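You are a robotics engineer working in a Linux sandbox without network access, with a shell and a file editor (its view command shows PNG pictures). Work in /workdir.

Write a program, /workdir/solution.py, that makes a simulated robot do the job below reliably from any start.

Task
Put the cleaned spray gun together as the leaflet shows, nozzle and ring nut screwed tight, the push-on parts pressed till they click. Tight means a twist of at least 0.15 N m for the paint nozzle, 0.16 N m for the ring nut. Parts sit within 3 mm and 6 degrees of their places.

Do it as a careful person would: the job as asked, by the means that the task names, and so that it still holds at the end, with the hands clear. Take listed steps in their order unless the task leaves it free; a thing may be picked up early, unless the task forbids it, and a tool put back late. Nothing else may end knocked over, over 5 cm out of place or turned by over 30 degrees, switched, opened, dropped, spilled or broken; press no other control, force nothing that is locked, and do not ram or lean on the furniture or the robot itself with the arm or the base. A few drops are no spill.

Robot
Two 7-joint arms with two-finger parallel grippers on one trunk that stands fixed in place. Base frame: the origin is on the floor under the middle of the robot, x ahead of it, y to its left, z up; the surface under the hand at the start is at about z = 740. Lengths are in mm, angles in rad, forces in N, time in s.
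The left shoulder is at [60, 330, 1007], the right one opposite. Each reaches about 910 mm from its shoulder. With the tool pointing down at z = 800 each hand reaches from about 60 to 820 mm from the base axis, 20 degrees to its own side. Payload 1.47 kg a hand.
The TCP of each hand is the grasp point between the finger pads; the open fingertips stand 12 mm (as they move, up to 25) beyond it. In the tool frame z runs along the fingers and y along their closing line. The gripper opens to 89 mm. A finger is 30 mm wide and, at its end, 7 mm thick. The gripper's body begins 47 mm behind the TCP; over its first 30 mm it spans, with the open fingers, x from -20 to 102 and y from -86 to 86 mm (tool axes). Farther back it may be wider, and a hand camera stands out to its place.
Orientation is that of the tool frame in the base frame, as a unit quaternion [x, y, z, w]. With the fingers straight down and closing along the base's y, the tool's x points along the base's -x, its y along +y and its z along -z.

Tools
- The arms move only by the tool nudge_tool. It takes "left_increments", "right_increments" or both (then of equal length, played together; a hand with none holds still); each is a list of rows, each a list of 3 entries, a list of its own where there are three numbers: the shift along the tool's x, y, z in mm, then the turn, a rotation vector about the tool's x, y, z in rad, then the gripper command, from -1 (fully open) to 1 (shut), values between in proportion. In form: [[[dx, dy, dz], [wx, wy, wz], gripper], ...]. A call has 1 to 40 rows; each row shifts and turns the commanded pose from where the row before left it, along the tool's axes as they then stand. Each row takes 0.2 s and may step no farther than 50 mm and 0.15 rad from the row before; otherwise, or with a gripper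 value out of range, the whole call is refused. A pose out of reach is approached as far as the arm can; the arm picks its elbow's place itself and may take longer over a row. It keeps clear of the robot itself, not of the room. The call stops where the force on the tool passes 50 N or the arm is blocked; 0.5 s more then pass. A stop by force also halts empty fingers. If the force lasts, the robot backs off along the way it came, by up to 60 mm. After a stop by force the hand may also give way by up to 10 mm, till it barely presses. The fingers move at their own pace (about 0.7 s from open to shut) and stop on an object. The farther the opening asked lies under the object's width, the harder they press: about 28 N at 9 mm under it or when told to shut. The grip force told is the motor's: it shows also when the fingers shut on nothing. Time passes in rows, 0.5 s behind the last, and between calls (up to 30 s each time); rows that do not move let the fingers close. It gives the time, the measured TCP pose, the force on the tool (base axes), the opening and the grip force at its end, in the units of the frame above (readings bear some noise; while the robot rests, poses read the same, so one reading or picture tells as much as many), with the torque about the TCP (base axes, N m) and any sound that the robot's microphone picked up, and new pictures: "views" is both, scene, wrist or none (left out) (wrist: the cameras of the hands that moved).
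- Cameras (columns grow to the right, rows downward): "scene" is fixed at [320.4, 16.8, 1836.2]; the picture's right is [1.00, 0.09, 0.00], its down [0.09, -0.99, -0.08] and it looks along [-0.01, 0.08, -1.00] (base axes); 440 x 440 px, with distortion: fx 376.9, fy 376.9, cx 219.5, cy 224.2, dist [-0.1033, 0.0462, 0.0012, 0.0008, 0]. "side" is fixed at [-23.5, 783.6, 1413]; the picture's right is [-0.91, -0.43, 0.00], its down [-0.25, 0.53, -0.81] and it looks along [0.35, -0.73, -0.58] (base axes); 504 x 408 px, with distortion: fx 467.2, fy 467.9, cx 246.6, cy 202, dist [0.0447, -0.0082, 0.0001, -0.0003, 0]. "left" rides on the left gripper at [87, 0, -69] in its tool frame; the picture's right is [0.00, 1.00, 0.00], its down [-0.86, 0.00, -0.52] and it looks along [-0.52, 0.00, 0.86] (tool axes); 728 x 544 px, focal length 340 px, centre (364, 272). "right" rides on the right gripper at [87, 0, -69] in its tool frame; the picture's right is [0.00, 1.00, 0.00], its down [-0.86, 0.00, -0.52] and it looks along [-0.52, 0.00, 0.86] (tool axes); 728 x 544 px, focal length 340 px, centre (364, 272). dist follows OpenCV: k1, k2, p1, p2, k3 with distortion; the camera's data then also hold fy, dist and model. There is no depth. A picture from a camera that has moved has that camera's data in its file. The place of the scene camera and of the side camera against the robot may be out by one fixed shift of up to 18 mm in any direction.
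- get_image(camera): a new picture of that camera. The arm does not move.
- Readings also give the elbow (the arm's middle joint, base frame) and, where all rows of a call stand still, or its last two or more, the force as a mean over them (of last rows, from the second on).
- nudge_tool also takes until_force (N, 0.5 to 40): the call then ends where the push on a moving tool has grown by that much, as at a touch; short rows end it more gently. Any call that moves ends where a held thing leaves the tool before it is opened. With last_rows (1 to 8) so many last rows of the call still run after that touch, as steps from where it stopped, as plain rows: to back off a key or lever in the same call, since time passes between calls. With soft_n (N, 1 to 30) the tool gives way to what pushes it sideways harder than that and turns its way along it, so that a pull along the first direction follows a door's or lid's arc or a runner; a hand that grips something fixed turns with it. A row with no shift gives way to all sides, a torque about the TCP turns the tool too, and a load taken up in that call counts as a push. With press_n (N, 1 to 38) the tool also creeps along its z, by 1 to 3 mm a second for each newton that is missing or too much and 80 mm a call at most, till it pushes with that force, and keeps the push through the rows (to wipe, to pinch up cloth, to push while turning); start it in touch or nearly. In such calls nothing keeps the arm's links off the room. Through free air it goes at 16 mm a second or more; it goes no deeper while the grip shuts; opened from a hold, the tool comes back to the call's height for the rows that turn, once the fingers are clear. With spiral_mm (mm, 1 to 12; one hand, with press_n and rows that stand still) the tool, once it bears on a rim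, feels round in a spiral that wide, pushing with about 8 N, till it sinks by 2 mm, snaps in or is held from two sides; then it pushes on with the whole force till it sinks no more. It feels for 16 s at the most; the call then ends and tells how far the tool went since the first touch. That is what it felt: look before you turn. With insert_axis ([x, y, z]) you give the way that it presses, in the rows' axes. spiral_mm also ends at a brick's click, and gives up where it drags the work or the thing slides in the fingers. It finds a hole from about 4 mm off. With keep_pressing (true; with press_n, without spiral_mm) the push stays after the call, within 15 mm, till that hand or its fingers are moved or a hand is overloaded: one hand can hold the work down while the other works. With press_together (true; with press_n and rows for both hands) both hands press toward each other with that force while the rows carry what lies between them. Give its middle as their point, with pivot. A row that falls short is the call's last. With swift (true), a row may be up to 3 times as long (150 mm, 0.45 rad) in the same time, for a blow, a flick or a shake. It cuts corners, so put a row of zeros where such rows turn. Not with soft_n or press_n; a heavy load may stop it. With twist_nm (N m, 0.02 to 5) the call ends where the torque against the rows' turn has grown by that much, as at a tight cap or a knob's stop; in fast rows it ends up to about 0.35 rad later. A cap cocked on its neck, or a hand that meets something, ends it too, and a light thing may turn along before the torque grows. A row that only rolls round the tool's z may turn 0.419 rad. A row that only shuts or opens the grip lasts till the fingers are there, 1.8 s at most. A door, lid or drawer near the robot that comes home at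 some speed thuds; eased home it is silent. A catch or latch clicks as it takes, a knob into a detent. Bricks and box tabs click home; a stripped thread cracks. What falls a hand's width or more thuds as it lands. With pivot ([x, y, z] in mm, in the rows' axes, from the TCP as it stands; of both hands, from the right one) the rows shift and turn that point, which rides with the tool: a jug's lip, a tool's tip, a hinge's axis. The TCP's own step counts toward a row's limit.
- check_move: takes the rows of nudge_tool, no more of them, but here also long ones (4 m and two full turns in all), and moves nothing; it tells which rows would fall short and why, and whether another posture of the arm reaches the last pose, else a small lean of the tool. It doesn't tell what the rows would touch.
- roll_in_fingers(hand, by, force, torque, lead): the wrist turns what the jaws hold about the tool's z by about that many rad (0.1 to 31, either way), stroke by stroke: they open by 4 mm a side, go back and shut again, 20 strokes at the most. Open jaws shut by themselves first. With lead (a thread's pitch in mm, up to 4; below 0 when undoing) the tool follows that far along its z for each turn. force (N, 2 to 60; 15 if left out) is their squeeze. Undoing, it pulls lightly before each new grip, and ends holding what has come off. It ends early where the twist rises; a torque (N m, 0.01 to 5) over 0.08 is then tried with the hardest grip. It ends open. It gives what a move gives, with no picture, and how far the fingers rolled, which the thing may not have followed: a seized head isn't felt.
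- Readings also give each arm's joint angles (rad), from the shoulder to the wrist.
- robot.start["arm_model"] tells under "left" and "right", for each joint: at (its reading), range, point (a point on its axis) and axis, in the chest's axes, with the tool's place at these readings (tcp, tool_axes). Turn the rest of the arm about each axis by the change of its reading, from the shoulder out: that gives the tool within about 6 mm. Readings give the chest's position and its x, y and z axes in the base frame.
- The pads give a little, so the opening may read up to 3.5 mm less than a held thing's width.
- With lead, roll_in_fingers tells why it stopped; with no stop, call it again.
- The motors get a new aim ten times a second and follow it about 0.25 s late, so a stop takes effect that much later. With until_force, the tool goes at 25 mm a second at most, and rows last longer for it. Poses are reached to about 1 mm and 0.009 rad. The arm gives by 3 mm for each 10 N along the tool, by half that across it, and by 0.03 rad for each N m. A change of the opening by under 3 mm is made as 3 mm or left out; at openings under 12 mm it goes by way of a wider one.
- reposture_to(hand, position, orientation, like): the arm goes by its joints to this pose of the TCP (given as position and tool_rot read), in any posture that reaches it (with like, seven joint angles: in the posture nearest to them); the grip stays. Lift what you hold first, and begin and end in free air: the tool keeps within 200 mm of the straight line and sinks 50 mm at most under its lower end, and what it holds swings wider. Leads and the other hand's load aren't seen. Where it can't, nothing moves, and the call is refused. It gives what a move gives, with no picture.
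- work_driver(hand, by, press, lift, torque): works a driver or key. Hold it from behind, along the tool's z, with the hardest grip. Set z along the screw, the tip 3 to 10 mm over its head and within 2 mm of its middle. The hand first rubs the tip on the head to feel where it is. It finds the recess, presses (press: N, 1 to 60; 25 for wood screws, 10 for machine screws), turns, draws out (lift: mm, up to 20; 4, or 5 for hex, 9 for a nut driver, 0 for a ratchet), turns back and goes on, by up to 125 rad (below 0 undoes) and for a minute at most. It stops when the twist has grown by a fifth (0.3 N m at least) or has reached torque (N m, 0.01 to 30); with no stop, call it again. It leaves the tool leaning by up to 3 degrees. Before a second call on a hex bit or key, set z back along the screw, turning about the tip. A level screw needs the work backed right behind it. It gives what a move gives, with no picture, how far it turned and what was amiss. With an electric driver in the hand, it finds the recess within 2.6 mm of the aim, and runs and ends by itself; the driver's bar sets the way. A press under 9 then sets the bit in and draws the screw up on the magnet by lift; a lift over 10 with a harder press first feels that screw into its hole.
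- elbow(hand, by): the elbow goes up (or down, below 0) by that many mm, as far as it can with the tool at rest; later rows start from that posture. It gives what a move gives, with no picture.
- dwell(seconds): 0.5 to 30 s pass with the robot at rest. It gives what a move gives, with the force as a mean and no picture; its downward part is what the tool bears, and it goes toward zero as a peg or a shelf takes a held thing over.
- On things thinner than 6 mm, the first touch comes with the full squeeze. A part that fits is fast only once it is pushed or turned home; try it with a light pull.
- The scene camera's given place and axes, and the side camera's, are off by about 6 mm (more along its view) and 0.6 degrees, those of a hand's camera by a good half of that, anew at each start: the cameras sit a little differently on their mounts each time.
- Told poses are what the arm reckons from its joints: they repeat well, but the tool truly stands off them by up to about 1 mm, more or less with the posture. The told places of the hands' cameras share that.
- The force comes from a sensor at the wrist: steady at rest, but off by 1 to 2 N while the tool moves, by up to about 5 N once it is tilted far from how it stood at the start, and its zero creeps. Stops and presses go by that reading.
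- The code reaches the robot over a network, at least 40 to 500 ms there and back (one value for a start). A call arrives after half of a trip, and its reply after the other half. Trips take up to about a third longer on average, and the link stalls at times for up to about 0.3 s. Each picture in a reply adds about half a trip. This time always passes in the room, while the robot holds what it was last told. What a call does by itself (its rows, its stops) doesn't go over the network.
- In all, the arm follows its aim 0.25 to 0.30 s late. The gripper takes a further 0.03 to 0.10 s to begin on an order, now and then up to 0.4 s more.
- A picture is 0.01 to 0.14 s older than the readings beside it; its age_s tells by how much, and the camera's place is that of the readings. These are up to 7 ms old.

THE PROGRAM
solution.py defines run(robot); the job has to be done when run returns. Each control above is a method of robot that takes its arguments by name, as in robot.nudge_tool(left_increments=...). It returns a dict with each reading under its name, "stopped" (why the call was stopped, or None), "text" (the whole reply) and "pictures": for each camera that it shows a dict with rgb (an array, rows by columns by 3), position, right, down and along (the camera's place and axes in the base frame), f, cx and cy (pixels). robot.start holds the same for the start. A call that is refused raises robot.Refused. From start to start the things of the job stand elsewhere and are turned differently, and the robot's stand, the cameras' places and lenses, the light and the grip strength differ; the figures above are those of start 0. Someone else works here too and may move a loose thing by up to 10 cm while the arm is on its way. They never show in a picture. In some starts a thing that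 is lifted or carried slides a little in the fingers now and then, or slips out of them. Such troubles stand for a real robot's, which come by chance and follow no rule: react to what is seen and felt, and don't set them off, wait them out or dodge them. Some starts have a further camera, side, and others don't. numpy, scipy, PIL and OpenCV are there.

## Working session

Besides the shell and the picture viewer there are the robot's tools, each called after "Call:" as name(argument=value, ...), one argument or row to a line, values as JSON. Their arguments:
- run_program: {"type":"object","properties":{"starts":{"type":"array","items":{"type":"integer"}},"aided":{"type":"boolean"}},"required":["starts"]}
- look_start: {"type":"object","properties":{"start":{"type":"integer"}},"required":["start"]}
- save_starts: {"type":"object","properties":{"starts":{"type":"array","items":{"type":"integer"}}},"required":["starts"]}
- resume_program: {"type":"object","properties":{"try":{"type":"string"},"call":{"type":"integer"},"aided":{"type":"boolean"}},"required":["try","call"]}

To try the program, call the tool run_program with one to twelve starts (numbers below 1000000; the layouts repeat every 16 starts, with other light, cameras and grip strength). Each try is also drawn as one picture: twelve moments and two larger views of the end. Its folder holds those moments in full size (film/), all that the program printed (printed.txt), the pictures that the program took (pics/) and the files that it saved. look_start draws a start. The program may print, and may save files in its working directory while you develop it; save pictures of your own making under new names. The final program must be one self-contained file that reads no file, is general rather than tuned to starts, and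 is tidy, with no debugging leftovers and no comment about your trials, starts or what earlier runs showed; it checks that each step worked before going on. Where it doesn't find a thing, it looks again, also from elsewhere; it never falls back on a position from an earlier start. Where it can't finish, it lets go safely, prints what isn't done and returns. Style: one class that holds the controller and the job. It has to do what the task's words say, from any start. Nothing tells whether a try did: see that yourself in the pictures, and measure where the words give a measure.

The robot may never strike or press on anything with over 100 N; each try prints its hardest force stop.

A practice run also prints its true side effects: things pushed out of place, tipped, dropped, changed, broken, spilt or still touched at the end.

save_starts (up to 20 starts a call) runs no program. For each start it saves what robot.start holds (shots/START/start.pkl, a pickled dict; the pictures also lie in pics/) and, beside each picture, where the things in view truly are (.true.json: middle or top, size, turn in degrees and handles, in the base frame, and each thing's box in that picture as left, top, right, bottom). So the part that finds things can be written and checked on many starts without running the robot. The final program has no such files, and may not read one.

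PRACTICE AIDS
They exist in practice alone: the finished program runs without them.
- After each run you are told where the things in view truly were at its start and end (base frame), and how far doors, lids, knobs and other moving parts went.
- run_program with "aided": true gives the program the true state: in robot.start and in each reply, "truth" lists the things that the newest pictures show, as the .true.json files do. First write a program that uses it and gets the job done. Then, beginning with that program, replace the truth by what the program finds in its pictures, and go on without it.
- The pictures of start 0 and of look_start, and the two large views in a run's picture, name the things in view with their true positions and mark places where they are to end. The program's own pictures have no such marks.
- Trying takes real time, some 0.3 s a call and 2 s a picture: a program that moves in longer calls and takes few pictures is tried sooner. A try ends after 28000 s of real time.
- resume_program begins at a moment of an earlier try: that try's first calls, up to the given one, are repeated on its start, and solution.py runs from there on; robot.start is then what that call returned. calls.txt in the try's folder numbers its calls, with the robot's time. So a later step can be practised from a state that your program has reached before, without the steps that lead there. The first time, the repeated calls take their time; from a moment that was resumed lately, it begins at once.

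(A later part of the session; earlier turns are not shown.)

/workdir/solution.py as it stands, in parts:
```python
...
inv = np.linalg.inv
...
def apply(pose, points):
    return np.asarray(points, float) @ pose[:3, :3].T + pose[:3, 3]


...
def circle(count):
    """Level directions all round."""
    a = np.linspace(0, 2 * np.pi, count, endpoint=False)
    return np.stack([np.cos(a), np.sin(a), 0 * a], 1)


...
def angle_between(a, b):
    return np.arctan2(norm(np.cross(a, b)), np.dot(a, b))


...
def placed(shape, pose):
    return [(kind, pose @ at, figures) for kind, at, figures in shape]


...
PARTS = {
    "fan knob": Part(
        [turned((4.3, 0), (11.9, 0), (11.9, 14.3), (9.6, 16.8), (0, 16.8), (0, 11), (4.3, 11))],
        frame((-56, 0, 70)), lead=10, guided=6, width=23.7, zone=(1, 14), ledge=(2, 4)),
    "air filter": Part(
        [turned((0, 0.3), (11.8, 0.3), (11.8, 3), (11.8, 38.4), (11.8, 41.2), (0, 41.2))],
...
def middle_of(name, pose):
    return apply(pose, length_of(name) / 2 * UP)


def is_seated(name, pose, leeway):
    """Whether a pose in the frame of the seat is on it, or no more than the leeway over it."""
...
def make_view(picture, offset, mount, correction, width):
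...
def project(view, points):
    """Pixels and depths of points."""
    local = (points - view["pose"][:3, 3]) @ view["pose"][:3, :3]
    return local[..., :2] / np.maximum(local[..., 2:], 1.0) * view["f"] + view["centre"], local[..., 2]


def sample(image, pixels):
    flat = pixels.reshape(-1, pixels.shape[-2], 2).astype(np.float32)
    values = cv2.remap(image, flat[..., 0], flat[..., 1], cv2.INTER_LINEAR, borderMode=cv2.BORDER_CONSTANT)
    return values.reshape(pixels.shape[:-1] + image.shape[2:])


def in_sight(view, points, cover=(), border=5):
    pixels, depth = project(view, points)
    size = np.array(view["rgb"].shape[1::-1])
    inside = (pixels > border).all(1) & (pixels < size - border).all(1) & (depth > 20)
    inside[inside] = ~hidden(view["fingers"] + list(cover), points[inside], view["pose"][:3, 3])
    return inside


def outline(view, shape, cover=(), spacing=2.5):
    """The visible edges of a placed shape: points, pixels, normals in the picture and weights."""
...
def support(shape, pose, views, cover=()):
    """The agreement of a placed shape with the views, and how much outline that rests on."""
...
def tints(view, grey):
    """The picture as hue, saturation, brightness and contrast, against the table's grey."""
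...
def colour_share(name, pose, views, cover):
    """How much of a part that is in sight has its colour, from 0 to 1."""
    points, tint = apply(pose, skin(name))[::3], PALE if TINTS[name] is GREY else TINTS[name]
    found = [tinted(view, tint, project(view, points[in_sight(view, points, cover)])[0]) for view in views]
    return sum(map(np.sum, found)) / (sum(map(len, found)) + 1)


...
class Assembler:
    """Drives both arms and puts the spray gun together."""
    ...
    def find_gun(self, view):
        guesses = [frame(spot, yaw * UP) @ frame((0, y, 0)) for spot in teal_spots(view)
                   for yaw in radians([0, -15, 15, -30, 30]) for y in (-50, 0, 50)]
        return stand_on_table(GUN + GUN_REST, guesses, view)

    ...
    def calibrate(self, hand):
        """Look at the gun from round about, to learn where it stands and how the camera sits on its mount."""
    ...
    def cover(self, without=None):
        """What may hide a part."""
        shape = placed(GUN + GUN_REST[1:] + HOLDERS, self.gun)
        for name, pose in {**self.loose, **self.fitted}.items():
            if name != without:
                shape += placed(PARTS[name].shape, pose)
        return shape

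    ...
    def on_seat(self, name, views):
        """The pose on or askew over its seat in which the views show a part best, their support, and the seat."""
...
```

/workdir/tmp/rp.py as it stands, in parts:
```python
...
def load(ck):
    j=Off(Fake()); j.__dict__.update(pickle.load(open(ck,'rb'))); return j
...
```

Call:
run_program(
  starts=[148,149,150,151,152,153,154,155,156,157,158,159],
)

```text
start 148: the program ran to its end; ended at 1066 s after 590 calls; force stops 0; side effects: none; picture: runs/093_start148/film.png
truly, at the start (base frame, mm): valve spring middle [595.0, 60.0, 758.0], turned -148.0 degrees; valve stem middle [485.0, 501.0, 766.0], turned -6.0 degrees; nozzle seal middle [375.0, 390.0, 757.0], turned -90.0 degrees; air baffle middle [595.0, 197.0, 746.0], turned 97.0 degrees; air cap middle [483.0, 345.0, 767.0], turned -69.0 degrees; air filter middle [552.0, 264.0, 767.0], turned -45.0 degrees; paint nozzle middle [628.0, 466.0, 754.0], turned 59.0 degrees; ring nut middle [412.0, 140.0, 754.0], turned -171.0 degrees; filter cover middle [611.0, 398.0, 756.0], turned -106.0 degrees; fan knob middle [344.0, 317.0, 754.0], turned 26.0 degrees; cup gasket middle [573.0, -167.0, 775.0], turned -180.0 degrees; suction tube middle [464.0, -160.0, 763.0], turned 0.0 degrees; tube strainer middle [381.0, -164.0, 764.0], turned 180.0 degrees; bubble level middle [380.0, 610.0, 759.0], turned -90.0 degrees; paint sieve middle [460.0, 610.0, 762.0], turned -90.0 degrees; flow cup middle [560.0, 610.0, 781.0], turned -90.0 degrees
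truly, at the end (base frame, mm): valve spring middle [525.0, 110.0, 863.0], turned 168.0 degrees; valve stem middle [525.0, 111.0, 882.0], turned -42.0 degrees; nozzle seal middle [525.0, 111.0, 867.0], turned -89.0 degrees; air baffle middle [526.0, 110.0, 871.0], turned 97.0 degrees; air cap middle [526.0, 110.0, 898.0], turned -91.0 degrees; air filter middle [525.0, 171.0, 811.0], turned -93.0 degrees; paint nozzle middle [525.0, 110.0, 890.0], turned 114.0 degrees; ring nut middle [525.0, 110.0, 872.0], turned -166.0 degrees; filter cover middle [525.0, 170.0, 827.0], turned -165.0 degrees; fan knob middle [469.0, 110.0, 819.0], turned 25.0 degrees; cup gasket middle [525.0, 36.0, 840.0], turned 0.0 degrees; suction tube middle [525.0, -12.0, 840.0], turned 1.0 degrees; tube strainer middle [525.0, -64.0, 840.0], turned 179.0 degrees; bubble level middle [380.0, 610.0, 759.0], turned -90.0 degrees; paint sieve middle [460.0, 610.0, 762.0], turned -90.0 degrees; flow cup middle [560.0, 610.0, 781.0], turned -90.0 degrees
Setback with the nozzle seal: it isn't in the fingers.
The spray gun is put together.

start 149: the program ran to its end; ended at 1054 s after 501 calls; force stops 0; side effects: none; picture: runs/093_start149/film.png
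truly, at the start (base frame, mm): valve spring middle [581.0, 214.0, 758.0], turned -71.0 degrees; valve stem middle [524.0, -15.0, 766.0], turned -122.0 degrees; nozzle seal middle [275.0, 240.0, 757.0], turned -90.0 degrees; air baffle middle [347.0, 16.0, 746.0], turned -17.0 degrees; air cap middle [319.0, -85.0, 761.0], turned 138.0 degrees; air filter middle [268.0, 5.0, 761.0], turned -103.0 degrees; paint nozzle middle [325.0, -175.0, 754.0], turned 62.0 degrees; ring nut middle [472.0, 169.0, 760.0], turned -173.0 degrees; filter cover middle [630.0, 263.0, 750.0], turned 102.0 degrees; fan knob middle [313.0, 143.0, 754.0], turned -61.0 degrees; cup gasket middle [473.0, -317.0, 775.0], turned -180.0 degrees; suction tube middle [364.0, -310.0, 763.0], turned 0.0 degrees; tube strainer middle [281.0, -314.0, 764.0], turned 180.0 degrees; leaflet middle [727.0, -85.0, 873.0], turned -76.0 degrees
truly, at the end (base frame, mm): valve spring middle [425.0, -40.0, 863.0], turned -111.0 degrees; valve stem middle [424.0, -39.0, 882.0], turned -141.0 degrees; nozzle seal middle [275.0, 240.0, 757.0], turned -90.0 degrees; air baffle middle [347.0, 16.0, 746.0], turned -17.0 degrees; air cap middle [319.0, -85.0, 761.0], turned 138.0 degrees; air filter middle [425.0, 20.0, 811.0], turned -87.0 degrees; paint nozzle middle [325.0, -175.0, 754.0], turned 62.0 degrees; ring nut middle [472.0, 169.0, 760.0], turned -173.0 degrees; filter cover middle [425.0, 20.0, 827.0], turned 42.0 degrees; fan knob middle [369.0, -40.0, 819.0], turned -61.0 degrees; cup gasket middle [473.0, -317.0, 775.0], turned -180.0 degrees; suction tube middle [364.0, -310.0, 763.0], turned 0.0 degrees; tube strainer middle [281.0, -314.0, 764.0], turned 180.0 degrees; flow cup middle [460.0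, 460.0, 781.0], turned -90.0 degrees; paint sieve middle [360.0, 460.0, 762.0], turned -90.0 degrees; bubble level middle [280.0, 460.0, 759.0], turned -90.0 degrees
Setback with the valve stem: it doesn't sit in its place.
Setback with the valve stem: it isn't to be found.
Setback with the valve stem: it isn't to be found.
Setback with the valve stem: it isn't to be found.
Stopped (valve stem: it isn't to be found). Not done: valve stem, nozzle seal, paint nozzle, air baffle, air cap, ring nut, cup gasket, suction tube, tube strainer.

start 150: the program ran to its end; ended at 1182 s after 589 calls; force stops 0; side effects: none; picture: runs/093_start150/film.png
truly, at the start (base frame, mm): valve spring middle [300.0, -90.0, 758.0], turned -157.0 degrees; valve stem middle [401.0, -60.0, 766.0], turned -92.0 degrees; nozzle seal middle [325.0, 240.0, 757.0], turned -90.0 degrees; air baffle middle [318.0, -187.0, 746.0], turned 49.0 degrees; air cap middle [441.0, 367.0, 761.0], turned -64.0 degrees; air filter middle [502.0, 360.0, 761.0], turned 32.0 degrees; paint nozzle middle [406.0, -147.0, 754.0], turned -1.0 degrees; ring nut middle [452.0, 179.0, 760.0], turned -75.0 degrees; filter cover middle [544.0, 219.0, 756.0], turned -144.0 degrees; fan knob middle [577.0, -110.0, 748.0], turned 148.0 degrees; cup gasket middle [523.0, -317.0, 775.0], turned -180.0 degrees; suction tube middle [414.0, -310.0, 763.0], turned 0.0 degrees; tube strainer middle [331.0, -314.0, 764.0], turned 180.0 degrees; leaflet middle [768.0, -66.0, 873.0], turned -102.0 degrees
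truly, at the end (base frame, mm): valve spring middle [476.0, -40.0, 863.0], turned -174.0 degrees; valve stem middle [475.0, -40.0, 882.0], turned 13.0 degrees; nozzle seal middle [475.0, -40.0, 867.0], turned -106.0 degrees; air baffle middle [475.0, -39.0, 871.0], turned 48.0 degrees; air cap middle [475.0, -40.0, 898.0], turned -93.0 degrees; air filter middle [475.0, 20.0, 811.0], turned -11.0 degrees; paint nozzle middle [475.0, -40.0, 890.0], turned -95.0 degrees; ring nut middle [475.0, -40.0, 872.0], turned -100.0 degrees; filter cover middle [475.0, 20.0, 827.0], turned 172.0 degrees; fan knob middle [419.0, -40.0, 819.0], turned 148.0 degrees; cup gasket middle [475.0, -114.0, 840.0], turned -180.0 degrees; suction tube middle [475.0, -162.0, 840.0], turned 0.0 degrees; tube strainer middle [475.0, -214.0, 840.0], turned 178.0 degrees; bubble level middle [330.0, 460.0, 759.0], turned -90.0 degrees; paint sieve middle [410.0, 460.0, 762.0], turned -90.0 degrees; flow cup middle [510.0, 460.0, 781.0], turned -90.0 degrees
The spray gun is put together.

start 151: the program ran to its end; ended at 1240 s after 617 calls; force stops 0; side effects: none; picture: runs/093_start151/film.png
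truly, at the start (base frame, mm): valve spring middle [313.0, -39.0, 758.0], turned 94.0 degrees; valve stem middle [353.0, 117.0, 766.0], turned 123.0 degrees; nozzle seal middle [325.0, 390.0, 757.0], turned -90.0 degrees; air baffle middle [561.0, 419.0, 752.0], turned 58.0 degrees; air cap middle [530.0, 344.0, 767.0], turned -26.0 degrees; air filter middle [633.0, 424.0, 761.0], turned 70.0 degrees; paint nozzle middle [383.0, 179.0, 754.0], turned 69.0 degrees; ring nut middle [550.0, 219.0, 760.0], turned 51.0 degrees; filter cover middle [381.0, 284.0, 756.0], turned -179.0 degrees; fan knob middle [405.0, 34.0, 748.0], turned 120.0 degrees; cup gasket middle [523.0, -167.0, 775.0], turned 180.0 degrees; suction tube middle [414.0, -160.0, 763.0], turned 0.0 degrees; tube strainer middle [331.0, -164.0, 764.0], turned 180.0 degrees; leaflet middle [749.0, 70.0, 873.0], turned -87.0 degrees
truly, at the end (base frame, mm): valve spring middle [475.0, 110.0, 863.0], turned 124.0 degrees; valve stem middle [475.0, 111.0, 882.0], turned 123.0 degrees; nozzle seal middle [475.0, 110.0, 867.0], turned -140.0 degrees; air baffle middle [475.0, 110.0, 871.0], turned 14.0 degrees; air cap middle [475.0, 110.0, 898.0], turned -90.0 degrees; air filter middle [475.0, 170.0, 811.0], turned 25.0 degrees; paint nozzle middle [475.0, 110.0, 890.0], turned -138.0 degrees; ring nut middle [475.0, 110.0, 872.0], turned 44.0 degrees; filter cover middle [475.0, 170.0, 827.0], turned 137.0 degrees; fan knob middle [419.0, 110.0, 819.0], turned 135.0 degrees; cup gasket middle [475.0, 35.0, 840.0], turned 180.0 degrees; suction tube middle [475.0, -12.0, 840.0], turned 0.0 degrees; tube strainer middle [475.0, -64.0, 840.0], turned 178.0 degrees; paint sieve middle [410.0, 610.0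, 762.0], turned -90.0 degrees; bubble level middle [330.0, 610.0, 759.0], turned -90.0 degrees; flow cup middle [510.0, 610.0, 781.0], turned -90.0 degrees
Setback with the air filter: something has been moved.
The spray gun is put together.

start 152: the program ran to its end; ended at 1256 s after 757 calls; force stops 0; side effects: none; picture: runs/093_start152/film.png
truly, at the start (base frame, mm): valve spring middle [419.0, -8.0, 758.0], turned 63.0 degrees; valve stem middle [355.0, -138.0, 766.0], turned 42.0 degrees; nozzle seal middle [325.0, 240.0, 757.0], turned -90.0 degrees; air baffle middle [587.0, -146.0, 746.0], turned -77.0 degrees; air cap middle [545.0, 60.0, 764.0], turned -161.0 degrees; air filter middle [484.0, 138.0, 767.0], turned 109.0 degrees; paint nozzle middle [412.0, -196.0, 751.0], turned -7.0 degrees; ring nut middle [343.0, 300.0, 758.0], turned -93.0 degrees; filter cover middle [302.0, -52.0, 750.0], turned 131.0 degrees; fan knob middle [442.0, 83.0, 754.0], turned -131.0 degrees; cup gasket middle [523.0, -317.0, 775.0], turned -180.0 degrees; suction tube middle [414.0, -310.0, 763.0], turned 0.0 degrees; tube strainer middle [331.0, -314.0, 764.0], turned 180.0 degrees
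truly, at the end (base frame, mm): valve spring middle [475.0, -40.0, 863.0], turned 73.0 degrees; valve stem middle [475.0, -40.0, 882.0], turned 33.0 degrees; nozzle seal middle [475.0, -40.0, 867.0], turned -100.0 degrees; air baffle middle [476.0, -40.0, 871.0], turned -76.0 degrees; air cap middle [475.0, -40.0, 898.0], turned 90.0 degrees; air filter middle [475.0, 20.0, 811.0], turned 96.0 degrees; paint nozzle middle [475.0, -40.0, 890.0], turned 38.0 degrees; ring nut middle [475.0, -40.0, 872.0], turned -77.0 degrees; filter cover middle [475.0, 20.0, 827.0], turned 177.0 degrees; fan knob middle [419.0, -40.0, 819.0], turned -131.0 degrees; cup gasket middle [475.0, -114.0, 840.0], turned -180.0 degrees; suction tube middle [475.0, -162.0, 840.0], turned 0.0 degrees; tube strainer middle [475.0, -214.0, 840.0], turned 179.0 degrees; paint sieve middle [410.0, 460.0, 762.0], turned -90.0 degrees; bubble level middle [330.0, 460.0, 759.0], turned -90.0 degrees; flow cup middle [510.0, 460.0, 781.0], turned -90.0 degrees
Setback with the filter cover: something has been moved.
The spray gun is put together.

start 153: the program ran to its end; ended at 1115 s after 629 calls; force stops 0; side effects: none; picture: runs/093_start153/film.png
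truly, at the start (base frame, mm): valve spring middle [417.0, 201.0, 764.0], turned -35.0 degrees; valve stem middle [346.0, 454.0, 766.0], turned -158.0 degrees; nozzle seal middle [325.0, 340.0, 757.0], turned -90.0 degrees; air baffle middle [542.0, 62.0, 746.0], turned 50.0 degrees; air cap middle [637.0, 383.0, 761.0], turned 12.0 degrees; air filter middle [520.0, 240.0, 767.0], turned -146.0 degrees; paint nozzle middle [376.0, 11.0, 754.0], turned 36.0 degrees; ring nut middle [300.0, 154.0, 758.0], turned 66.0 degrees; filter cover middle [541.0, 372.0, 756.0], turned 30.0 degrees; fan knob middle [396.0, 111.0, 748.0], turned 83.0 degrees; cup gasket middle [523.0, -217.0, 775.0], turned -180.0 degrees; suction tube middle [414.0, -210.0, 763.0], turned 0.0 degrees; tube strainer middle [331.0, -214.0, 764.0], turned 180.0 degrees
truly, at the end (base frame, mm): valve spring middle [475.0, 60.0, 863.0], turned -42.0 degrees; valve stem middle [475.0, 60.0, 883.0], turned 153.0 degrees; nozzle seal middle [474.0, 61.0, 867.0], turned -95.0 degrees; air baffle middle [475.0, 60.0, 871.0], turned 18.0 degrees; air cap middle [475.0, 60.0, 898.0], turned -87.0 degrees; air filter middle [475.0, 120.0, 811.0], turned -169.0 degrees; paint nozzle middle [475.0, 60.0, 890.0], turned 117.0 degrees; ring nut middle [475.0, 60.0, 872.0], turned 96.0 degrees; filter cover middle [475.0, 120.0, 827.0], turned -31.0 degrees; fan knob middle [419.0, 60.0, 819.0], turned -22.0 degrees; cup gasket middle [475.0, -14.0, 840.0], turned -180.0 degrees; suction tube middle [475.0, -62.0, 840.0], turned 0.0 degrees; tube strainer middle [475.0, -114.0, 840.0], turned 178.0 degrees; bubble level middle [330.0, 560.0, 759.0], turned -90.0 degrees; paint sieve middle [410.0, 560.0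, 762.0], turned -90.0 degrees; flow cup middle [510.0, 560.0, 781.0], turned -90.0 degrees
The spray gun is put together.

start 154: the program ran to its end; ended at 1044 s after 608 calls; force stops 0; side effects: none; picture: runs/093_start154/film.png
truly, at the start (base frame, mm): valve spring middle [298.0, -62.0, 758.0], turned 77.0 degrees; valve stem middle [426.0, 537.0, 766.0], turned 46.0 degrees; nozzle seal middle [275.0, 390.0, 757.0], turned -90.0 degrees; air baffle middle [222.0, 110.0, 746.0], turned -76.0 degrees; air cap middle [317.0, 494.0, 761.0], turned -125.0 degrees; air filter middle [307.0, 342.0, 767.0], turned 2.0 degrees; paint nozzle middle [350.0, 292.0, 760.0], turned 102.0 degrees; ring nut middle [292.0, 31.0, 754.0], turned 86.0 degrees; filter cover middle [475.0, 288.0, 756.0], turned 96.0 degrees; fan knob middle [493.0, 435.0, 753.0], turned 99.0 degrees; cup gasket middle [473.0, -167.0, 775.0], turned 180.0 degrees; suction tube middle [364.0, -160.0, 763.0], turned 0.0 degrees; tube strainer middle [281.0, -164.0, 764.0], turned 180.0 degrees; leaflet middle [671.0, 86.0, 873.0], turned -90.0 degrees; flow cup middle [460.0, 610.0, 781.0], turned -90.0 degrees; paint sieve middle [360.0, 610.0, 762.0], turned -90.0 degrees
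truly, at the end (base frame, mm): valve spring middle [425.0, 110.0, 863.0], turned 106.0 degrees; valve stem middle [424.0, 110.0, 882.0], turned 1.0 degrees; nozzle seal middle [425.0, 110.0, 867.0], turned -138.0 degrees; air baffle middle [426.0, 109.0, 871.0], turned -46.0 degrees; air cap middle [426.0, 110.0, 898.0], turned 89.0 degrees; air filter middle [425.0, 170.0, 811.0], turned -72.0 degrees; paint nozzle middle [425.0, 110.0, 890.0], turned 116.0 degrees; ring nut middle [425.0, 110.0, 872.0], turned 117.0 degrees; filter cover middle [425.0, 170.0, 827.0], turned 37.0 degrees; fan knob middle [369.0, 110.0, 819.0], turned -5.0 degrees; cup gasket middle [425.0, 35.0, 840.0], turned 0.0 degrees; suction tube middle [425.0, -12.0, 840.0], turned 0.0 degrees; tube strainer middle [425.0, -64.0, 840.0], turned 178.0 degrees; flow cup middle [460.0, 610.0, 781.0], turned -90.0 degrees; paint sieve middle [360.0, 610.0, 762.0], turned -90.0 degrees; bubble level middle [280.0, 610.0, 759.0], turned -90.0 degrees
Setback with the valve stem: something has been moved.
The spray gun is put together.

start 155: the program ran to its end; ended at 1118 s after 589 calls; force stops 0; side effects: none; picture: runs/093_start155/film.png
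truly, at the start (base frame, mm): valve spring middle [358.0, -42.0, 758.0], turned -110.0 degrees; valve stem middle [319.0, 127.0, 766.0], turned 50.0 degrees; nozzle seal middle [325.0, 390.0, 757.0], turned -90.0 degrees; air baffle middle [314.0, 490.0, 746.0], turned -53.0 degrees; air cap middle [391.0, 68.0, 761.0], turned 166.0 degrees; air filter middle [281.0, 148.0, 761.0], turned -4.0 degrees; paint nozzle middle [289.0, -16.0, 754.0], turned 30.0 degrees; ring nut middle [590.0, 93.0, 754.0], turned -82.0 degrees; filter cover middle [322.0, 76.0, 750.0], turned -165.0 degrees; fan knob middle [690.0, 357.0, 748.0], turned 43.0 degrees; cup gasket middle [523.0, -167.0, 775.0], turned -180.0 degrees; suction tube middle [414.0, -160.0, 763.0], turned 0.0 degrees; tube strainer middle [331.0, -164.0, 764.0], turned 180.0 degrees
truly, at the end (base frame, mm): valve spring middle [475.0, 110.0, 863.0], turned -99.0 degrees; valve stem middle [475.0, 110.0, 882.0], turned 65.0 degrees; nozzle seal middle [474.0, 110.0, 867.0], turned -142.0 degrees; air baffle middle [475.0, 110.0, 871.0], turned -103.0 degrees; air cap middle [475.0, 110.0, 898.0], turned -89.0 degrees; air filter middle [475.0, 171.0, 811.0], turned -21.0 degrees; paint nozzle middle [475.0, 110.0, 890.0], turned 7.0 degrees; ring nut middle [475.0, 110.0, 872.0], turned -86.0 degrees; filter cover middle [475.0, 170.0, 827.0], turned 180.0 degrees; fan knob middle [419.0, 110.0, 819.0], turned 19.0 degrees; cup gasket middle [475.0, 36.0, 840.0], turned -180.0 degrees; suction tube middle [475.0, -12.0, 840.0], turned 0.0 degrees; tube strainer middle [475.0, -64.0, 840.0], turned 178.0 degrees; bubble level middle [330.0, 610.0, 759.0], turned -90.0 degrees; paint sieve middle [410.0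, 610.0, 762.0], turned -90.0 degrees; flow cup middle [510.0, 610.0, 781.0], turned -90.0 degrees
The spray gun is put together.

start 156: the program ran to its end; ended at 1178 s after 619 calls; force stops 0; side effects: none; picture: runs/093_start156/film.png
truly, at the start (base frame, mm): valve spring middle [412.0, -32.0, 758.0], turned 69.0 degrees; valve stem middle [435.0, 62.0, 766.0], turned -165.0 degrees; nozzle seal middle [375.0, 290.0, 757.0], turned -90.0 degrees; air baffle middle [361.0, 43.0, 746.0], turned -71.0 degrees; air cap middle [325.0, 202.0, 764.0], turned -145.0 degrees; air filter middle [598.0, 267.0, 767.0], turned 152.0 degrees; paint nozzle middle [504.0, 226.0, 760.0], turned 10.0 degrees; ring nut middle [439.0, 391.0, 754.0], turned -2.0 degrees; filter cover middle [593.0, 51.0, 750.0], turned -95.0 degrees; fan knob middle [540.0, 335.0, 753.0], turned 152.0 degrees; cup gasket middle [573.0, -267.0, 775.0], turned -180.0 degrees; suction tube middle [464.0, -260.0, 763.0], turned 0.0 degrees; tube strainer middle [381.0, -264.0, 764.0], turned 180.0 degrees; bubble level middle [380.0, 510.0, 759.0], turned -90.0 degrees; paint sieve middle [460.0, 510.0, 762.0], turned -90.0 degrees; flow cup middle [560.0, 510.0, 781.0], turned -90.0 degrees
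truly, at the end (base frame, mm): valve spring middle [525.0, 10.0, 863.0], turned 50.0 degrees; valve stem middle [526.0, 10.0, 882.0], turned -136.0 degrees; nozzle seal middle [525.0, 10.0, 867.0], turned -102.0 degrees; air baffle middle [526.0, 10.0, 871.0], turned -56.0 degrees; air cap middle [525.0, 10.0, 898.0], turned -90.0 degrees; air filter middle [525.0, 70.0, 811.0], turned 102.0 degrees; paint nozzle middle [525.0, 10.0, 890.0], turned 41.0 degrees; ring nut middle [525.0, 10.0, 872.0], turned -37.0 degrees; filter cover middle [525.0, 70.0, 827.0], turned 161.0 degrees; fan knob middle [469.0, 10.0, 819.0], turned -16.0 degrees; cup gasket middle [525.0, -64.0, 840.0], turned -180.0 degrees; suction tube middle [525.0, -112.0, 840.0], turned 1.0 degrees; tube strainer middle [525.0, -164.0, 840.0], turned 179.0 degrees; bubble level middle [380.0, 510.0, 759.0], turned -90.0 degrees; paint sieve middle [460.0, 510.0, 762.0], turned -90.0 degrees; flow cup middle [560.0, 510.0, 781.0], turned -90.0 degrees
Setback with the nozzle seal: it doesn't sit in its place.
The spray gun is put together.

start 157: the program ran to its end; ended at 1234 s after 692 calls; force stops 0; side effects: none; picture: runs/093_start157/film.png
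truly, at the start (base frame, mm): valve spring middle [394.0, 66.0, 758.0], turned -105.0 degrees; valve stem middle [462.0, 69.0, 766.0], turned 151.0 degrees; nozzle seal middle [375.0, 290.0, 757.0], turned -90.0 degrees; air baffle middle [573.0, 206.0, 752.0], turned -97.0 degrees; air cap middle [590.0, 320.0, 767.0], turned 75.0 degrees; air filter middle [356.0, 62.0, 761.0], turned 177.0 degrees; paint nozzle middle [602.0, 28.0, 754.0], turned 14.0 degrees; ring nut middle [364.0, 409.0, 754.0], turned -154.0 degrees; filter cover middle [549.0, 407.0, 750.0], turned 77.0 degrees; fan knob middle [772.0, 231.0, 748.0], turned -132.0 degrees; cup gasket middle [573.0, -267.0, 775.0], turned 180.0 degrees; suction tube middle [464.0, -260.0, 763.0], turned 0.0 degrees; tube strainer middle [381.0, -264.0, 764.0], turned 180.0 degrees
truly, at the end (base frame, mm): valve spring middle [525.0, 10.0, 863.0], turned -103.0 degrees; valve stem middle [525.0, 10.0, 882.0], turned 137.0 degrees; nozzle seal middle [525.0, 10.0, 867.0], turned -110.0 degrees; air baffle middle [525.0, 10.0, 871.0], turned -112.0 degrees; air cap middle [525.0, 11.0, 898.0], turned 92.0 degrees; air filter middle [525.0, 70.0, 811.0], turned 165.0 degrees; paint nozzle middle [525.0, 10.0, 890.0], turned -90.0 degrees; ring nut middle [525.0, 10.0, 872.0], turned 175.0 degrees; filter cover middle [525.0, 70.0, 827.0], turned -58.0 degrees; fan knob middle [469.0, 10.0, 819.0], turned 167.0 degrees; cup gasket middle [525.0, -65.0, 840.0], turned 180.0 degrees; suction tube middle [525.0, -112.0, 840.0], turned 0.0 degrees; tube strainer middle [525.0, -164.0, 840.0], turned 178.0 degrees; bubble level middle [380.0, 510.0, 759.0], turned -90.0 degrees; paint sieve middle [460.0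, 510.0, 762.0], turned -90.0 degrees; flow cup middle [560.0, 510.0, 781.0], turned -90.0 degrees
Setback with the paint nozzle: it doesn't go on.
Setback with the paint nozzle: it doesn't go on.
Setback with the paint nozzle: it doesn't go on.
The spray gun is put together.

start 158: the program ran to its end; ended at 1166 s after 613 calls; force stops 0; side effects: none; picture: runs/093_start158/film.png
truly, at the start (base frame, mm): valve spring middle [282.0, 26.0, 758.0], turned -120.0 degrees; valve stem middle [430.0, 430.0, 766.0], turned -133.0 degrees; nozzle seal middle [325.0, 340.0, 757.0], turned -90.0 degrees; air baffle middle [325.0, 171.0, 751.0], turned -90.0 degrees; air cap middle [474.0, 252.0, 767.0], turned 39.0 degrees; air filter middle [409.0, 110.0, 761.0], turned 37.0 degrees; paint nozzle middle [556.0, -24.0, 754.0], turned -107.0 degrees; ring nut middle [390.0, -72.0, 754.0], turned -81.0 degrees; filter cover middle [511.0, 406.0, 750.0], turned 107.0 degrees; fan knob middle [699.0, 367.0, 748.0], turned -89.0 degrees; cup gasket middle [523.0, -217.0, 775.0], turned 180.0 degrees; suction tube middle [414.0, -210.0, 763.0], turned 0.0 degrees; tube strainer middle [331.0, -214.0, 764.0], turned 180.0 degrees
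truly, at the end (base frame, mm): valve spring middle [475.0, 60.0, 863.0], turned -101.0 degrees; valve stem middle [476.0, 60.0, 882.0], turned -178.0 degrees; nozzle seal middle [475.0, 60.0, 867.0], turned -122.0 degrees; air baffle middle [475.0, 61.0, 871.0], turned -45.0 degrees; air cap middle [475.0, 59.0, 898.0], turned 90.0 degrees; air filter middle [475.0, 121.0, 811.0], turned -56.0 degrees; paint nozzle middle [475.0, 60.0, 890.0], turned 117.0 degrees; ring nut middle [475.0, 60.0, 872.0], turned -102.0 degrees; filter cover middle [475.0, 120.0, 827.0], turned 92.0 degrees; fan knob middle [419.0, 60.0, 819.0], turned -119.0 degrees; cup gasket middle [475.0, -15.0, 840.0], turned 180.0 degrees; suction tube middle [475.0, -62.0, 840.0], turned 0.0 degrees; tube strainer middle [475.0, -114.0, 840.0], turned 178.0 degrees; bubble level middle [330.0, 560.0, 759.0], turned -90.0 degrees; paint sieve middle [410.0, 560.0, 762.0], turned -90.0 degrees; flow cup middle [510.0, 560.0, 781.0], turned -90.0 degrees
The spray gun is put together.

start 159: the program ran to its end; ended at 1191 s after 624 calls; force stops 0; side effects: none; picture: runs/093_start159/film.png
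truly, at the start (base frame, mm): valve spring middle [639.0, 154.0, 758.0], turned 144.0 degrees; valve stem middle [443.0, 259.0, 772.0], turned -7.0 degrees; nozzle seal middle [375.0, 390.0, 757.0], turned -90.0 degrees; air baffle middle [607.0, 290.0, 752.0], turned -87.0 degrees; air cap middle [340.0, 133.0, 761.0], turned 147.0 degrees; air filter middle [418.0, 312.0, 767.0], turned 172.0 degrees; paint nozzle middle [537.0, 366.0, 760.0], turned 129.0 degrees; ring nut middle [430.0, 24.0, 754.0], turned 120.0 degrees; filter cover middle [476.0, 497.0, 750.0], turned 6.0 degrees; fan knob middle [605.0, -42.0, 748.0], turned -40.0 degrees; cup gasket middle [573.0, -167.0, 775.0], turned 180.0 degrees; suction tube middle [464.0, -160.0, 763.0], turned 0.0 degrees; tube strainer middle [381.0, -164.0, 764.0], turned 180.0 degrees; leaflet middle [801.0, 77.0, 873.0], turned -80.0 degrees
truly, at the end (base frame, mm): valve spring middle [525.0, 110.0, 863.0], turned 129.0 degrees; valve stem middle [526.0, 110.0, 882.0], turned 22.0 degrees; nozzle seal middle [525.0, 110.0, 867.0], turned -137.0 degrees; air baffle middle [525.0, 109.0, 871.0], turned -134.0 degrees; air cap middle [525.0, 110.0, 898.0], turned 91.0 degrees; air filter middle [525.0, 170.0, 811.0], turned 123.0 degrees; paint nozzle middle [525.0, 110.0, 890.0], turned 48.0 degrees; ring nut middle [525.0, 110.0, 872.0], turned -147.0 degrees; filter cover middle [525.0, 170.0, 827.0], turned -69.0 degrees; fan knob middle [469.0, 110.0, 819.0], turned -39.0 degrees; cup gasket middle [525.0, 35.0, 840.0], turned 0.0 degrees; suction tube middle [525.0, -12.0, 840.0], turned 0.0 degrees; tube strainer middle [525.0, -64.0, 840.0], turned 178.0 degrees; bubble level middle [380.0, 610.0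, 759.0], turned -90.0 degrees; paint sieve middle [460.0, 610.0, 762.0], turned -90.0 degrees; flow cup middle [560.0, 610.0, 781.0], turned -90.0 degrees
Setback with the air filter: it doesn't lie as planned.
Setback with the nozzle seal: it doesn't sit in its place.
The spray gun is put together.
```

```bash
cd /workdir; cmp solution.py tmp/final_093.py && echo same; awk '{k=$4; if (k==p) {n++} else { if (n>0) printf("x%d | ", n+1); else printf(" | "); printf("%s@%d %s", $1, $2, substr(k,1,5)); n=0; p=k}}' runs/093_start149/calls.txt | cut -c 3000-5200; echo; python3 - <<'E'
import glob, json, numpy as np
np.set_printoptions(precision=1, suppress=True)
fs=sorted([f for f in glob.glob('/workdir/runs/093_start149/pics/*.json') if 'left' in f or 'right' in f], key=lambda x:int(x.split('/')[-1].split('_')[0]))
for f in fs[58:100]:
    j=json.load(open(f)); print(f.split('/')[-1], np.array(j['position']), np.round(j['along'],2))
E
```

```text
same
 | 254@379 nudgex2 | 256@380 get_i | 257@386 nudge | 258@386 get_i | 259@388 nudge | 260@388 get_i | 261@390 nudge | 262@390 get_i | 263@423 nudge | 264@424 get_i | 265@426 nudge | 266@426 get_i | 267@430 nudge | 268@430 get_i | 269@432 nudge | 270@432 get_i | 271@436 nudge | 272@436 get_i | 273@438 nudge | 274@439 get_i | 275@440 nudge | 276@443 repos | 277@446 nudgex2 | 279@447 get_i | 280@450 nudge | 281@450 get_i | 282@453 nudge | 283@453 get_i | 284@456 nudge | 285@456 get_i | 286@482 nudge | 287@483 get_i | 288@485 nudge | 289@485 get_i | 290@487 nudge | 291@487 get_i | 292@491 nudge | 293@491 get_i | 294@493 nudge | 295@493 get_i | 296@496 nudge | 297@496 get_i | 298@499 nudge | 299@499 get_i | 300@501 nudge | 301@501 get_i | 302@504 nudge | 303@504 get_i | 304@505 nudge | 305@507 repos | 306@510 nudge | 307@510 get_i |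 308@512 nudge | 309@513 get_i | 310@515 nudge | 311@515 get_i | 312@518 nudge | 313@519 get_i | 314@521 nudge | 315@521 get_i | 316@523 nudge | 317@523 get_i | 318@552 nudge | 319@552 get_i | 320@554 nudge | 321@554 get_i | 322@557 nudge | 323@557 get_i | 324@559 nudgex2 | 326@560 get_i | 327@565 nudgex2 | 329@566 get_ix2 | 331@595 nudge | 332@595 check | 333@598 nudgex2 | 335@599 get_i | 336@603 nudgex2 | 338@603 get_i | 339@608 nudgex2 | 341@609 get_i | 342@614 nudge | 343@614 get_i | 344@617 nudge | 345@617 get_i | 346@619 nudge | 347@619 get_i | 348@652 nudge | 349@652 get_i | 350@655 nudge | 351@655 get_i | 352@658 nudge | 353@658 get_i | 354@661 nudge | 355@661 get_i | 356@664 nudge | 357@664 get_i | 358@667 nudge | 359@667 get_i | 360@669 nudge | 361@671 repos | 362@674 nudge | 363@674 get_i | 364@677 nudge | 365@677 get_i | 366@680 nudge | 367@680 get_i | 368@683 nudge | 369@683 get_i | 370@714 nudge | 371@714 get_i | 372@716 nudge | 373@716 get_i | 374@719 nudge | 375@719 get_i | 376@722 nudge | 377@722 get_i | 378@724 nudge | 379@724 get_i | 380@727 nudge | 381@727 get_i | 382@730 nudge | 383@730 get_i | 384@733 nudge | 385@733 get_i | 386@735 nudge | 387@735 get_i | 388@736 nudge | 389@739 repos | 390@742 nudge | 391@742 get_i | 392@745 nudge | 393@745 get_i | 394@747 nudge | 395@747 get_i | 396@750 nudge | 397@751 get_i | 398@75

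183_left.json [470.4 -54.9 945.6] [-0.3  0.5 -0.8]
186_left.json [470.7 -55.8 933.3] [-0.3  0.5 -0.8]
189_left.json [471.  -56.  914.8] [-0.3  0.5 -0.8]
192_left.json [470.4 -55.6 959.7] [-0.3  0.5 -0.8]
196_left.json [488.8 -42.  939.2] [-0.4  0.4 -0.8]
211_left.json [488.2 -40.4 982. ] [-0.4  0.4 -0.9]
216_left.json [ 583.8  212.7 1060.7] [-0.  0. -1.]
219_left.json [666.3 191.6 920. ] [-0.5  0.1 -0.9]
221_left.json [667.  191.8 883.4] [-0.5  0.1 -0.8]
225_left.json [667.1 193.1 860.1] [-0.5  0.1 -0.9]
228_left.json [667.2 192.9 927.1] [-0.5  0.1 -0.9]
231_left.json [ 490.1 -102.9 1010. ] [-0.4  0.4 -0.8]
233_left.json [ 490.3 -101.8  997.9] [-0.4  0.4 -0.8]
236_left.json [ 488.7 -102.7  969.7] [-0.4  0.4 -0.8]
239_left.json [ 489.  -103.1 1015.5] [-0.4  0.4 -0.8]
245_right.json [ 523.8  -16.5 1057.3] [-0. -0. -1.]
248_right.json [599.2  28.3 917.2] [-0.5 -0.3 -0.9]
250_right.json [597.8  28.  881.4] [-0.5 -0.3 -0.9]
255_right.json [599.3  27.8 857.6] [-0.5 -0.3 -0.9]
257_right.json [599.5  27.8 925.1] [-0.5 -0.3 -0.9]
260_right.json [ 511.3  -20.1 1014.6] [-0.5 -0.1 -0.9]
262_right.json [ 512.7  -18.9 1003. ] [-0.5 -0.1 -0.8]
265_right.json [512.9 -18.4 998.2] [-0.5 -0.1 -0.8]
268_right.json [507.4 -16.5 975.1] [-0.5 -0.1 -0.8]
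271_right.json [ 508.   -16.4 1019.9] [-0.5 -0.1 -0.8]
274_right.json [ 503.7  -80.5 1022.7] [-0.5  0.2 -0.8]
277_right.json [ 406.8   41.3 1023.1] [ 0.1 -0.5 -0.9]
278_right.json [ 406.7   41.4 1023.1] [ 0.1 -0.5 -0.9]
283_right.json [ 486.    20.5 1043.8] [-0.4 -0.4 -0.9]
287_right.json [ 504.4  -80.  1024. ] [-0.5  0.2 -0.9]
290_right.json [ 406.5   42.8 1024. ] [ 0.1 -0.5 -0.8]
292_right.json [ 375.6 -122.2 1057.1] [-0.2  0.  -1. ]
294_right.json [ 505.   -42.  1058.5] [-0. -0. -1.]
296_right.json [ 375.3   38.5 1058.2] [-0.2  0.  -1. ]
299_right.json [ 320.2 -291.4 1058.4] [-0.5  0.  -0.8]
301_right.json [ 545.7 -289.3 1058.4] [ 0. -0. -1.]
303_right.json [ 319.8 -122.3 1058.6] [-0.5 -0.  -0.9]
305_right.json [ 545.9 -118.7 1058. ] [-0.  0. -1.]
307_right.json [ 319.2   58.9 1059. ] [-0.5 -0.  -0.9]
309_right.json [ 546.3   58.6 1056.1] [-0.  0. -1.]
315_left.json [ 321.2  210.7 1060.7] [-0.5 -0.  -0.9]
317_left.json [ 547.4  210.  1058.7] [-0.  0. -1.]
```

View /workdir/runs/093_start149/film.png

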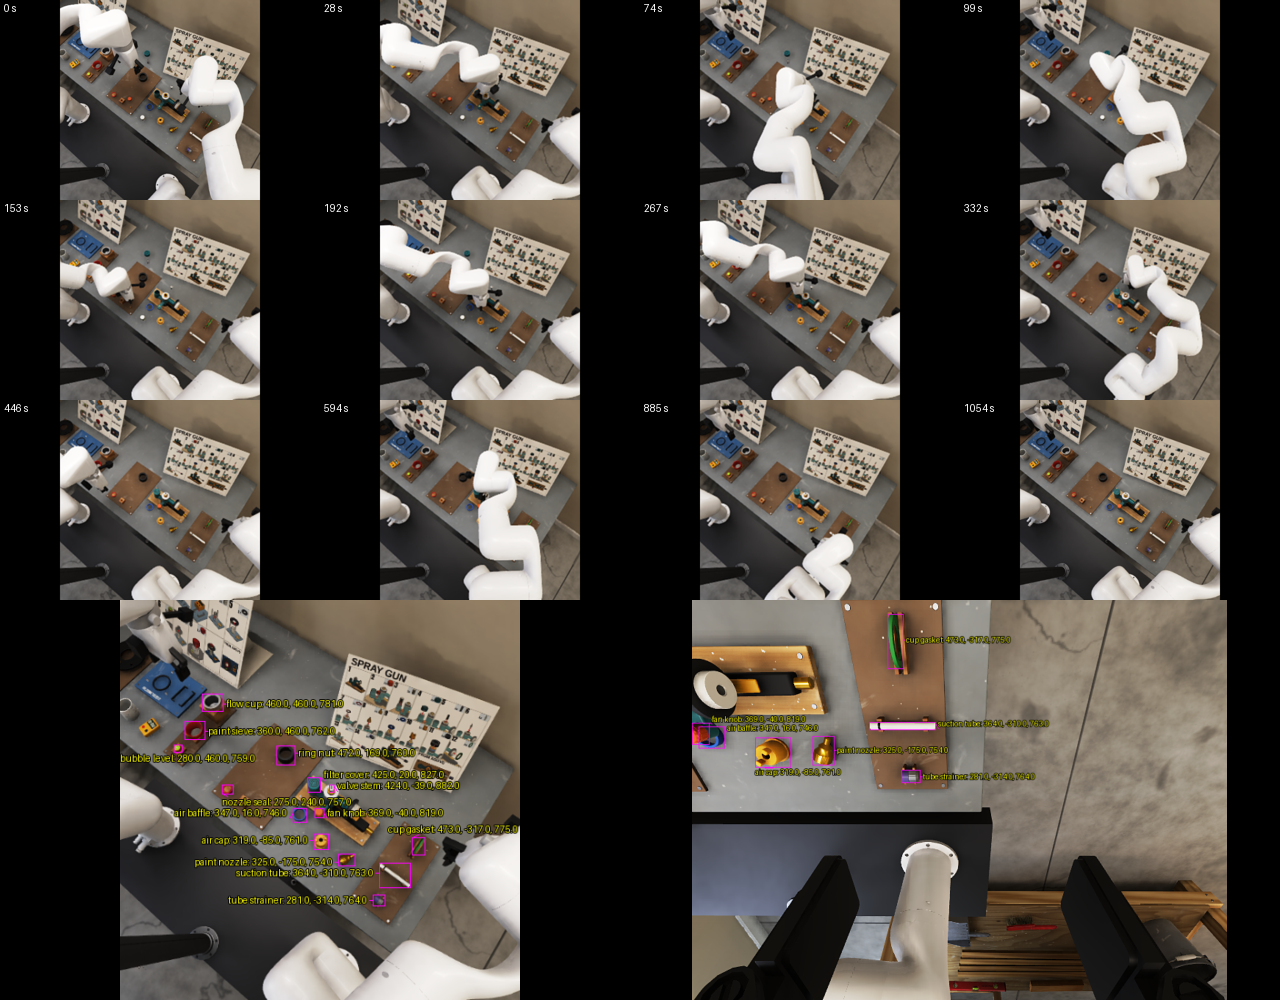

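```bash
cd /workdir && cat > tmp/replay.py <<'E'
import glob, json, sys, pickle, numpy as np, cv2, importlib.util
np.set_printoptions(precision=2, suppress=True, linewidth=200)
def load(path='/workdir/solution.py'):
    spec=importlib.util.spec_from_file_location('sol',path); m=importlib.util.module_from_spec(spec); sys.modules['sol']=m; spec.loader.exec_module(m); return m
def pic(run,n):
    f=glob.glob(f'/workdir/runs/{run}/pics/{n:03d}_*.json')[0]; j=json.load(open(f))
    j['rgb']=cv2.imread(f[:-5]+'.png')[:,:,::-1].copy(); j['hand']=f[:-5].split('_')[-1]; return j
def numbers(run,hand):
    return sorted(int(f.split('/')[-1].split('_')[0]) for f in glob.glob(f'/workdir/runs/{run}/pics/*_{hand}.json'))[1:]
def setup(S,run):
    class R: start=pickle.load(open('/workdir/shots/0/start.pkl','rb'))
    j=S.Assembler(R)
    def view(n,width=88.8):
        p=pic(run,n); h=p['hand']; v=S.make_view(p,j.offset[h],j.camera[h],j.correction[h],width); v['tints']=S.tints(v,j.grey[h]); v['hand']=h; return v
    j.view=view
    L,Rr=numbers(run,'left'),numbers(run,'right')
    j.gun,_=j.find_gun(view(L[0]))
    for h,ns in (('left',L[1:10]),('right',Rr[:9])):
        it=iter(ns); j.move=lambda *a,**k:True; j.look=lambda hand:view(next(it))
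        g=j.calibrate(h)
        if h=='left': j.gun=g
        else: j.offset[h]=j.gun[:3,3]-g[:3,3]
    return j
def grey(S,j,n):
    v=j.view(n); t=S.apply(j.gun,list(S.product(range(-220,150,12),range(-390,440,12),[0])))
    t=t[S.in_sight(v,t,S.placed(S.GUN+S.GUN_REST+S.MATS,j.gun))]
    j.grey[v['hand']]=np.median(S.sample(v['rgb'],S.project(v,t)[0]),axis=0)
E
cat > tmp/r149.py <<'E'
exec(open('/workdir/tmp/replay.py').read())
S=load(); j=setup(S,'093_start149'); print('gun',j.gun[:3,3],j.offset); grey(S,j,216); grey(S,j,245); print(j.grey)
for n in ('fan knob','air filter','filter cover'): j.fitted[n]=j.gun@S.PARTS[n].seat
p,s,seat=j.on_seat(S.SPRING,[j.view(239,21.6)]); print('spring',s,(S.inv(seat)@p)[:3,2:].T); j.fitted[S.SPRING]=p
name='valve stem'; tiles=[]
for ns in ([271],[271,274,277],[283],[283,287,290]):
    vs=[j.view(n,21.8 if n==271 else 88.8) for n in ns]
    p,s,seat=j.on_seat(name,vs); m=S.inv(seat)@p
    print(ns,'score %.2f'%s,'support %.2f'%S.support(S.PARTS[name].shape,p,vs,j.cover(name))[0],'share %.2f'%S.colour_share(name,p,vs,j.cover(name)),m[:3,3],'tilt %.1f'%np.degrees(S.angle_between(m[:3,2],S.UP)),'mid',S.middle_of(name,p),S.is_seated(name,m,2.5),'seat',seat[:3,3])
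    if len(vs)>1:
      for v in vs:
        px=S.outline(v,S.placed(S.PARTS[name].shape,p),j.cover(name))[1]; c=S.project(v,S.middle_of(name,p)[None])[0][0].astype(int)
        im=cv2.resize(np.uint8(v['rgb'][c[1]-60:c[1]+60,c[0]-55:c[0]+55,::-1]),None,fx=2.4,fy=2.4,interpolation=cv2.INTER_CUBIC); im2=im.copy()
        for q in px: cv2.circle(im2,tuple(((q-(c[0]-55,c[1]-60)+.5)*2.4).astype(int)),1,(0,0,255),-1)
        tiles.append(np.vstack([im,im2]))
cv2.imwrite('/workdir/tmp/o.png',np.hstack(tiles))
E
python3 tmp/r149.py
```

```text
gun [427.11 -39.77 740.9 ] {'left': array([0., 0., 0.]), 'right': array([1.89, 0.91, 2.48])}
{'left': array([142.18, 141.72, 137.6 ], dtype=float32), 'right': array([129.71, 127.15, 120.26], dtype=float32)}
spring 0.4666322914121294 [[ 0.01 -0.01  1.  ]
 [ 0.24 -0.14  2.17]]
[271] score 0.13 support 0.14 share 0.87 [0.42 1.26 2.13] tilt 0.6 mid [427.85 -39.77 885.8 ] True seat [427.69 -41.1  858.18]
[271, 274, 277] score 0.20 support 0.19 share 0.92 [-1.12  1.16 -0.61] tilt 1.5 mid [426.65 -40.55 883.06] True seat [427.69 -41.1  858.18]
[283] score 0.19 support 0.19 share 0.95 [-0.29  0.93 -0.03] tilt 0.5 mid [427.53 -40.15 883.64] True seat [428.06 -41.07 858.17]
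[283, 287, 290] score 0.22 support 0.22 share 0.95 [-1.07  0.61 -0.78] tilt 0.8 mid [426.99 -40.74 882.89] True seat [428.06 -41.07 858.17]
```

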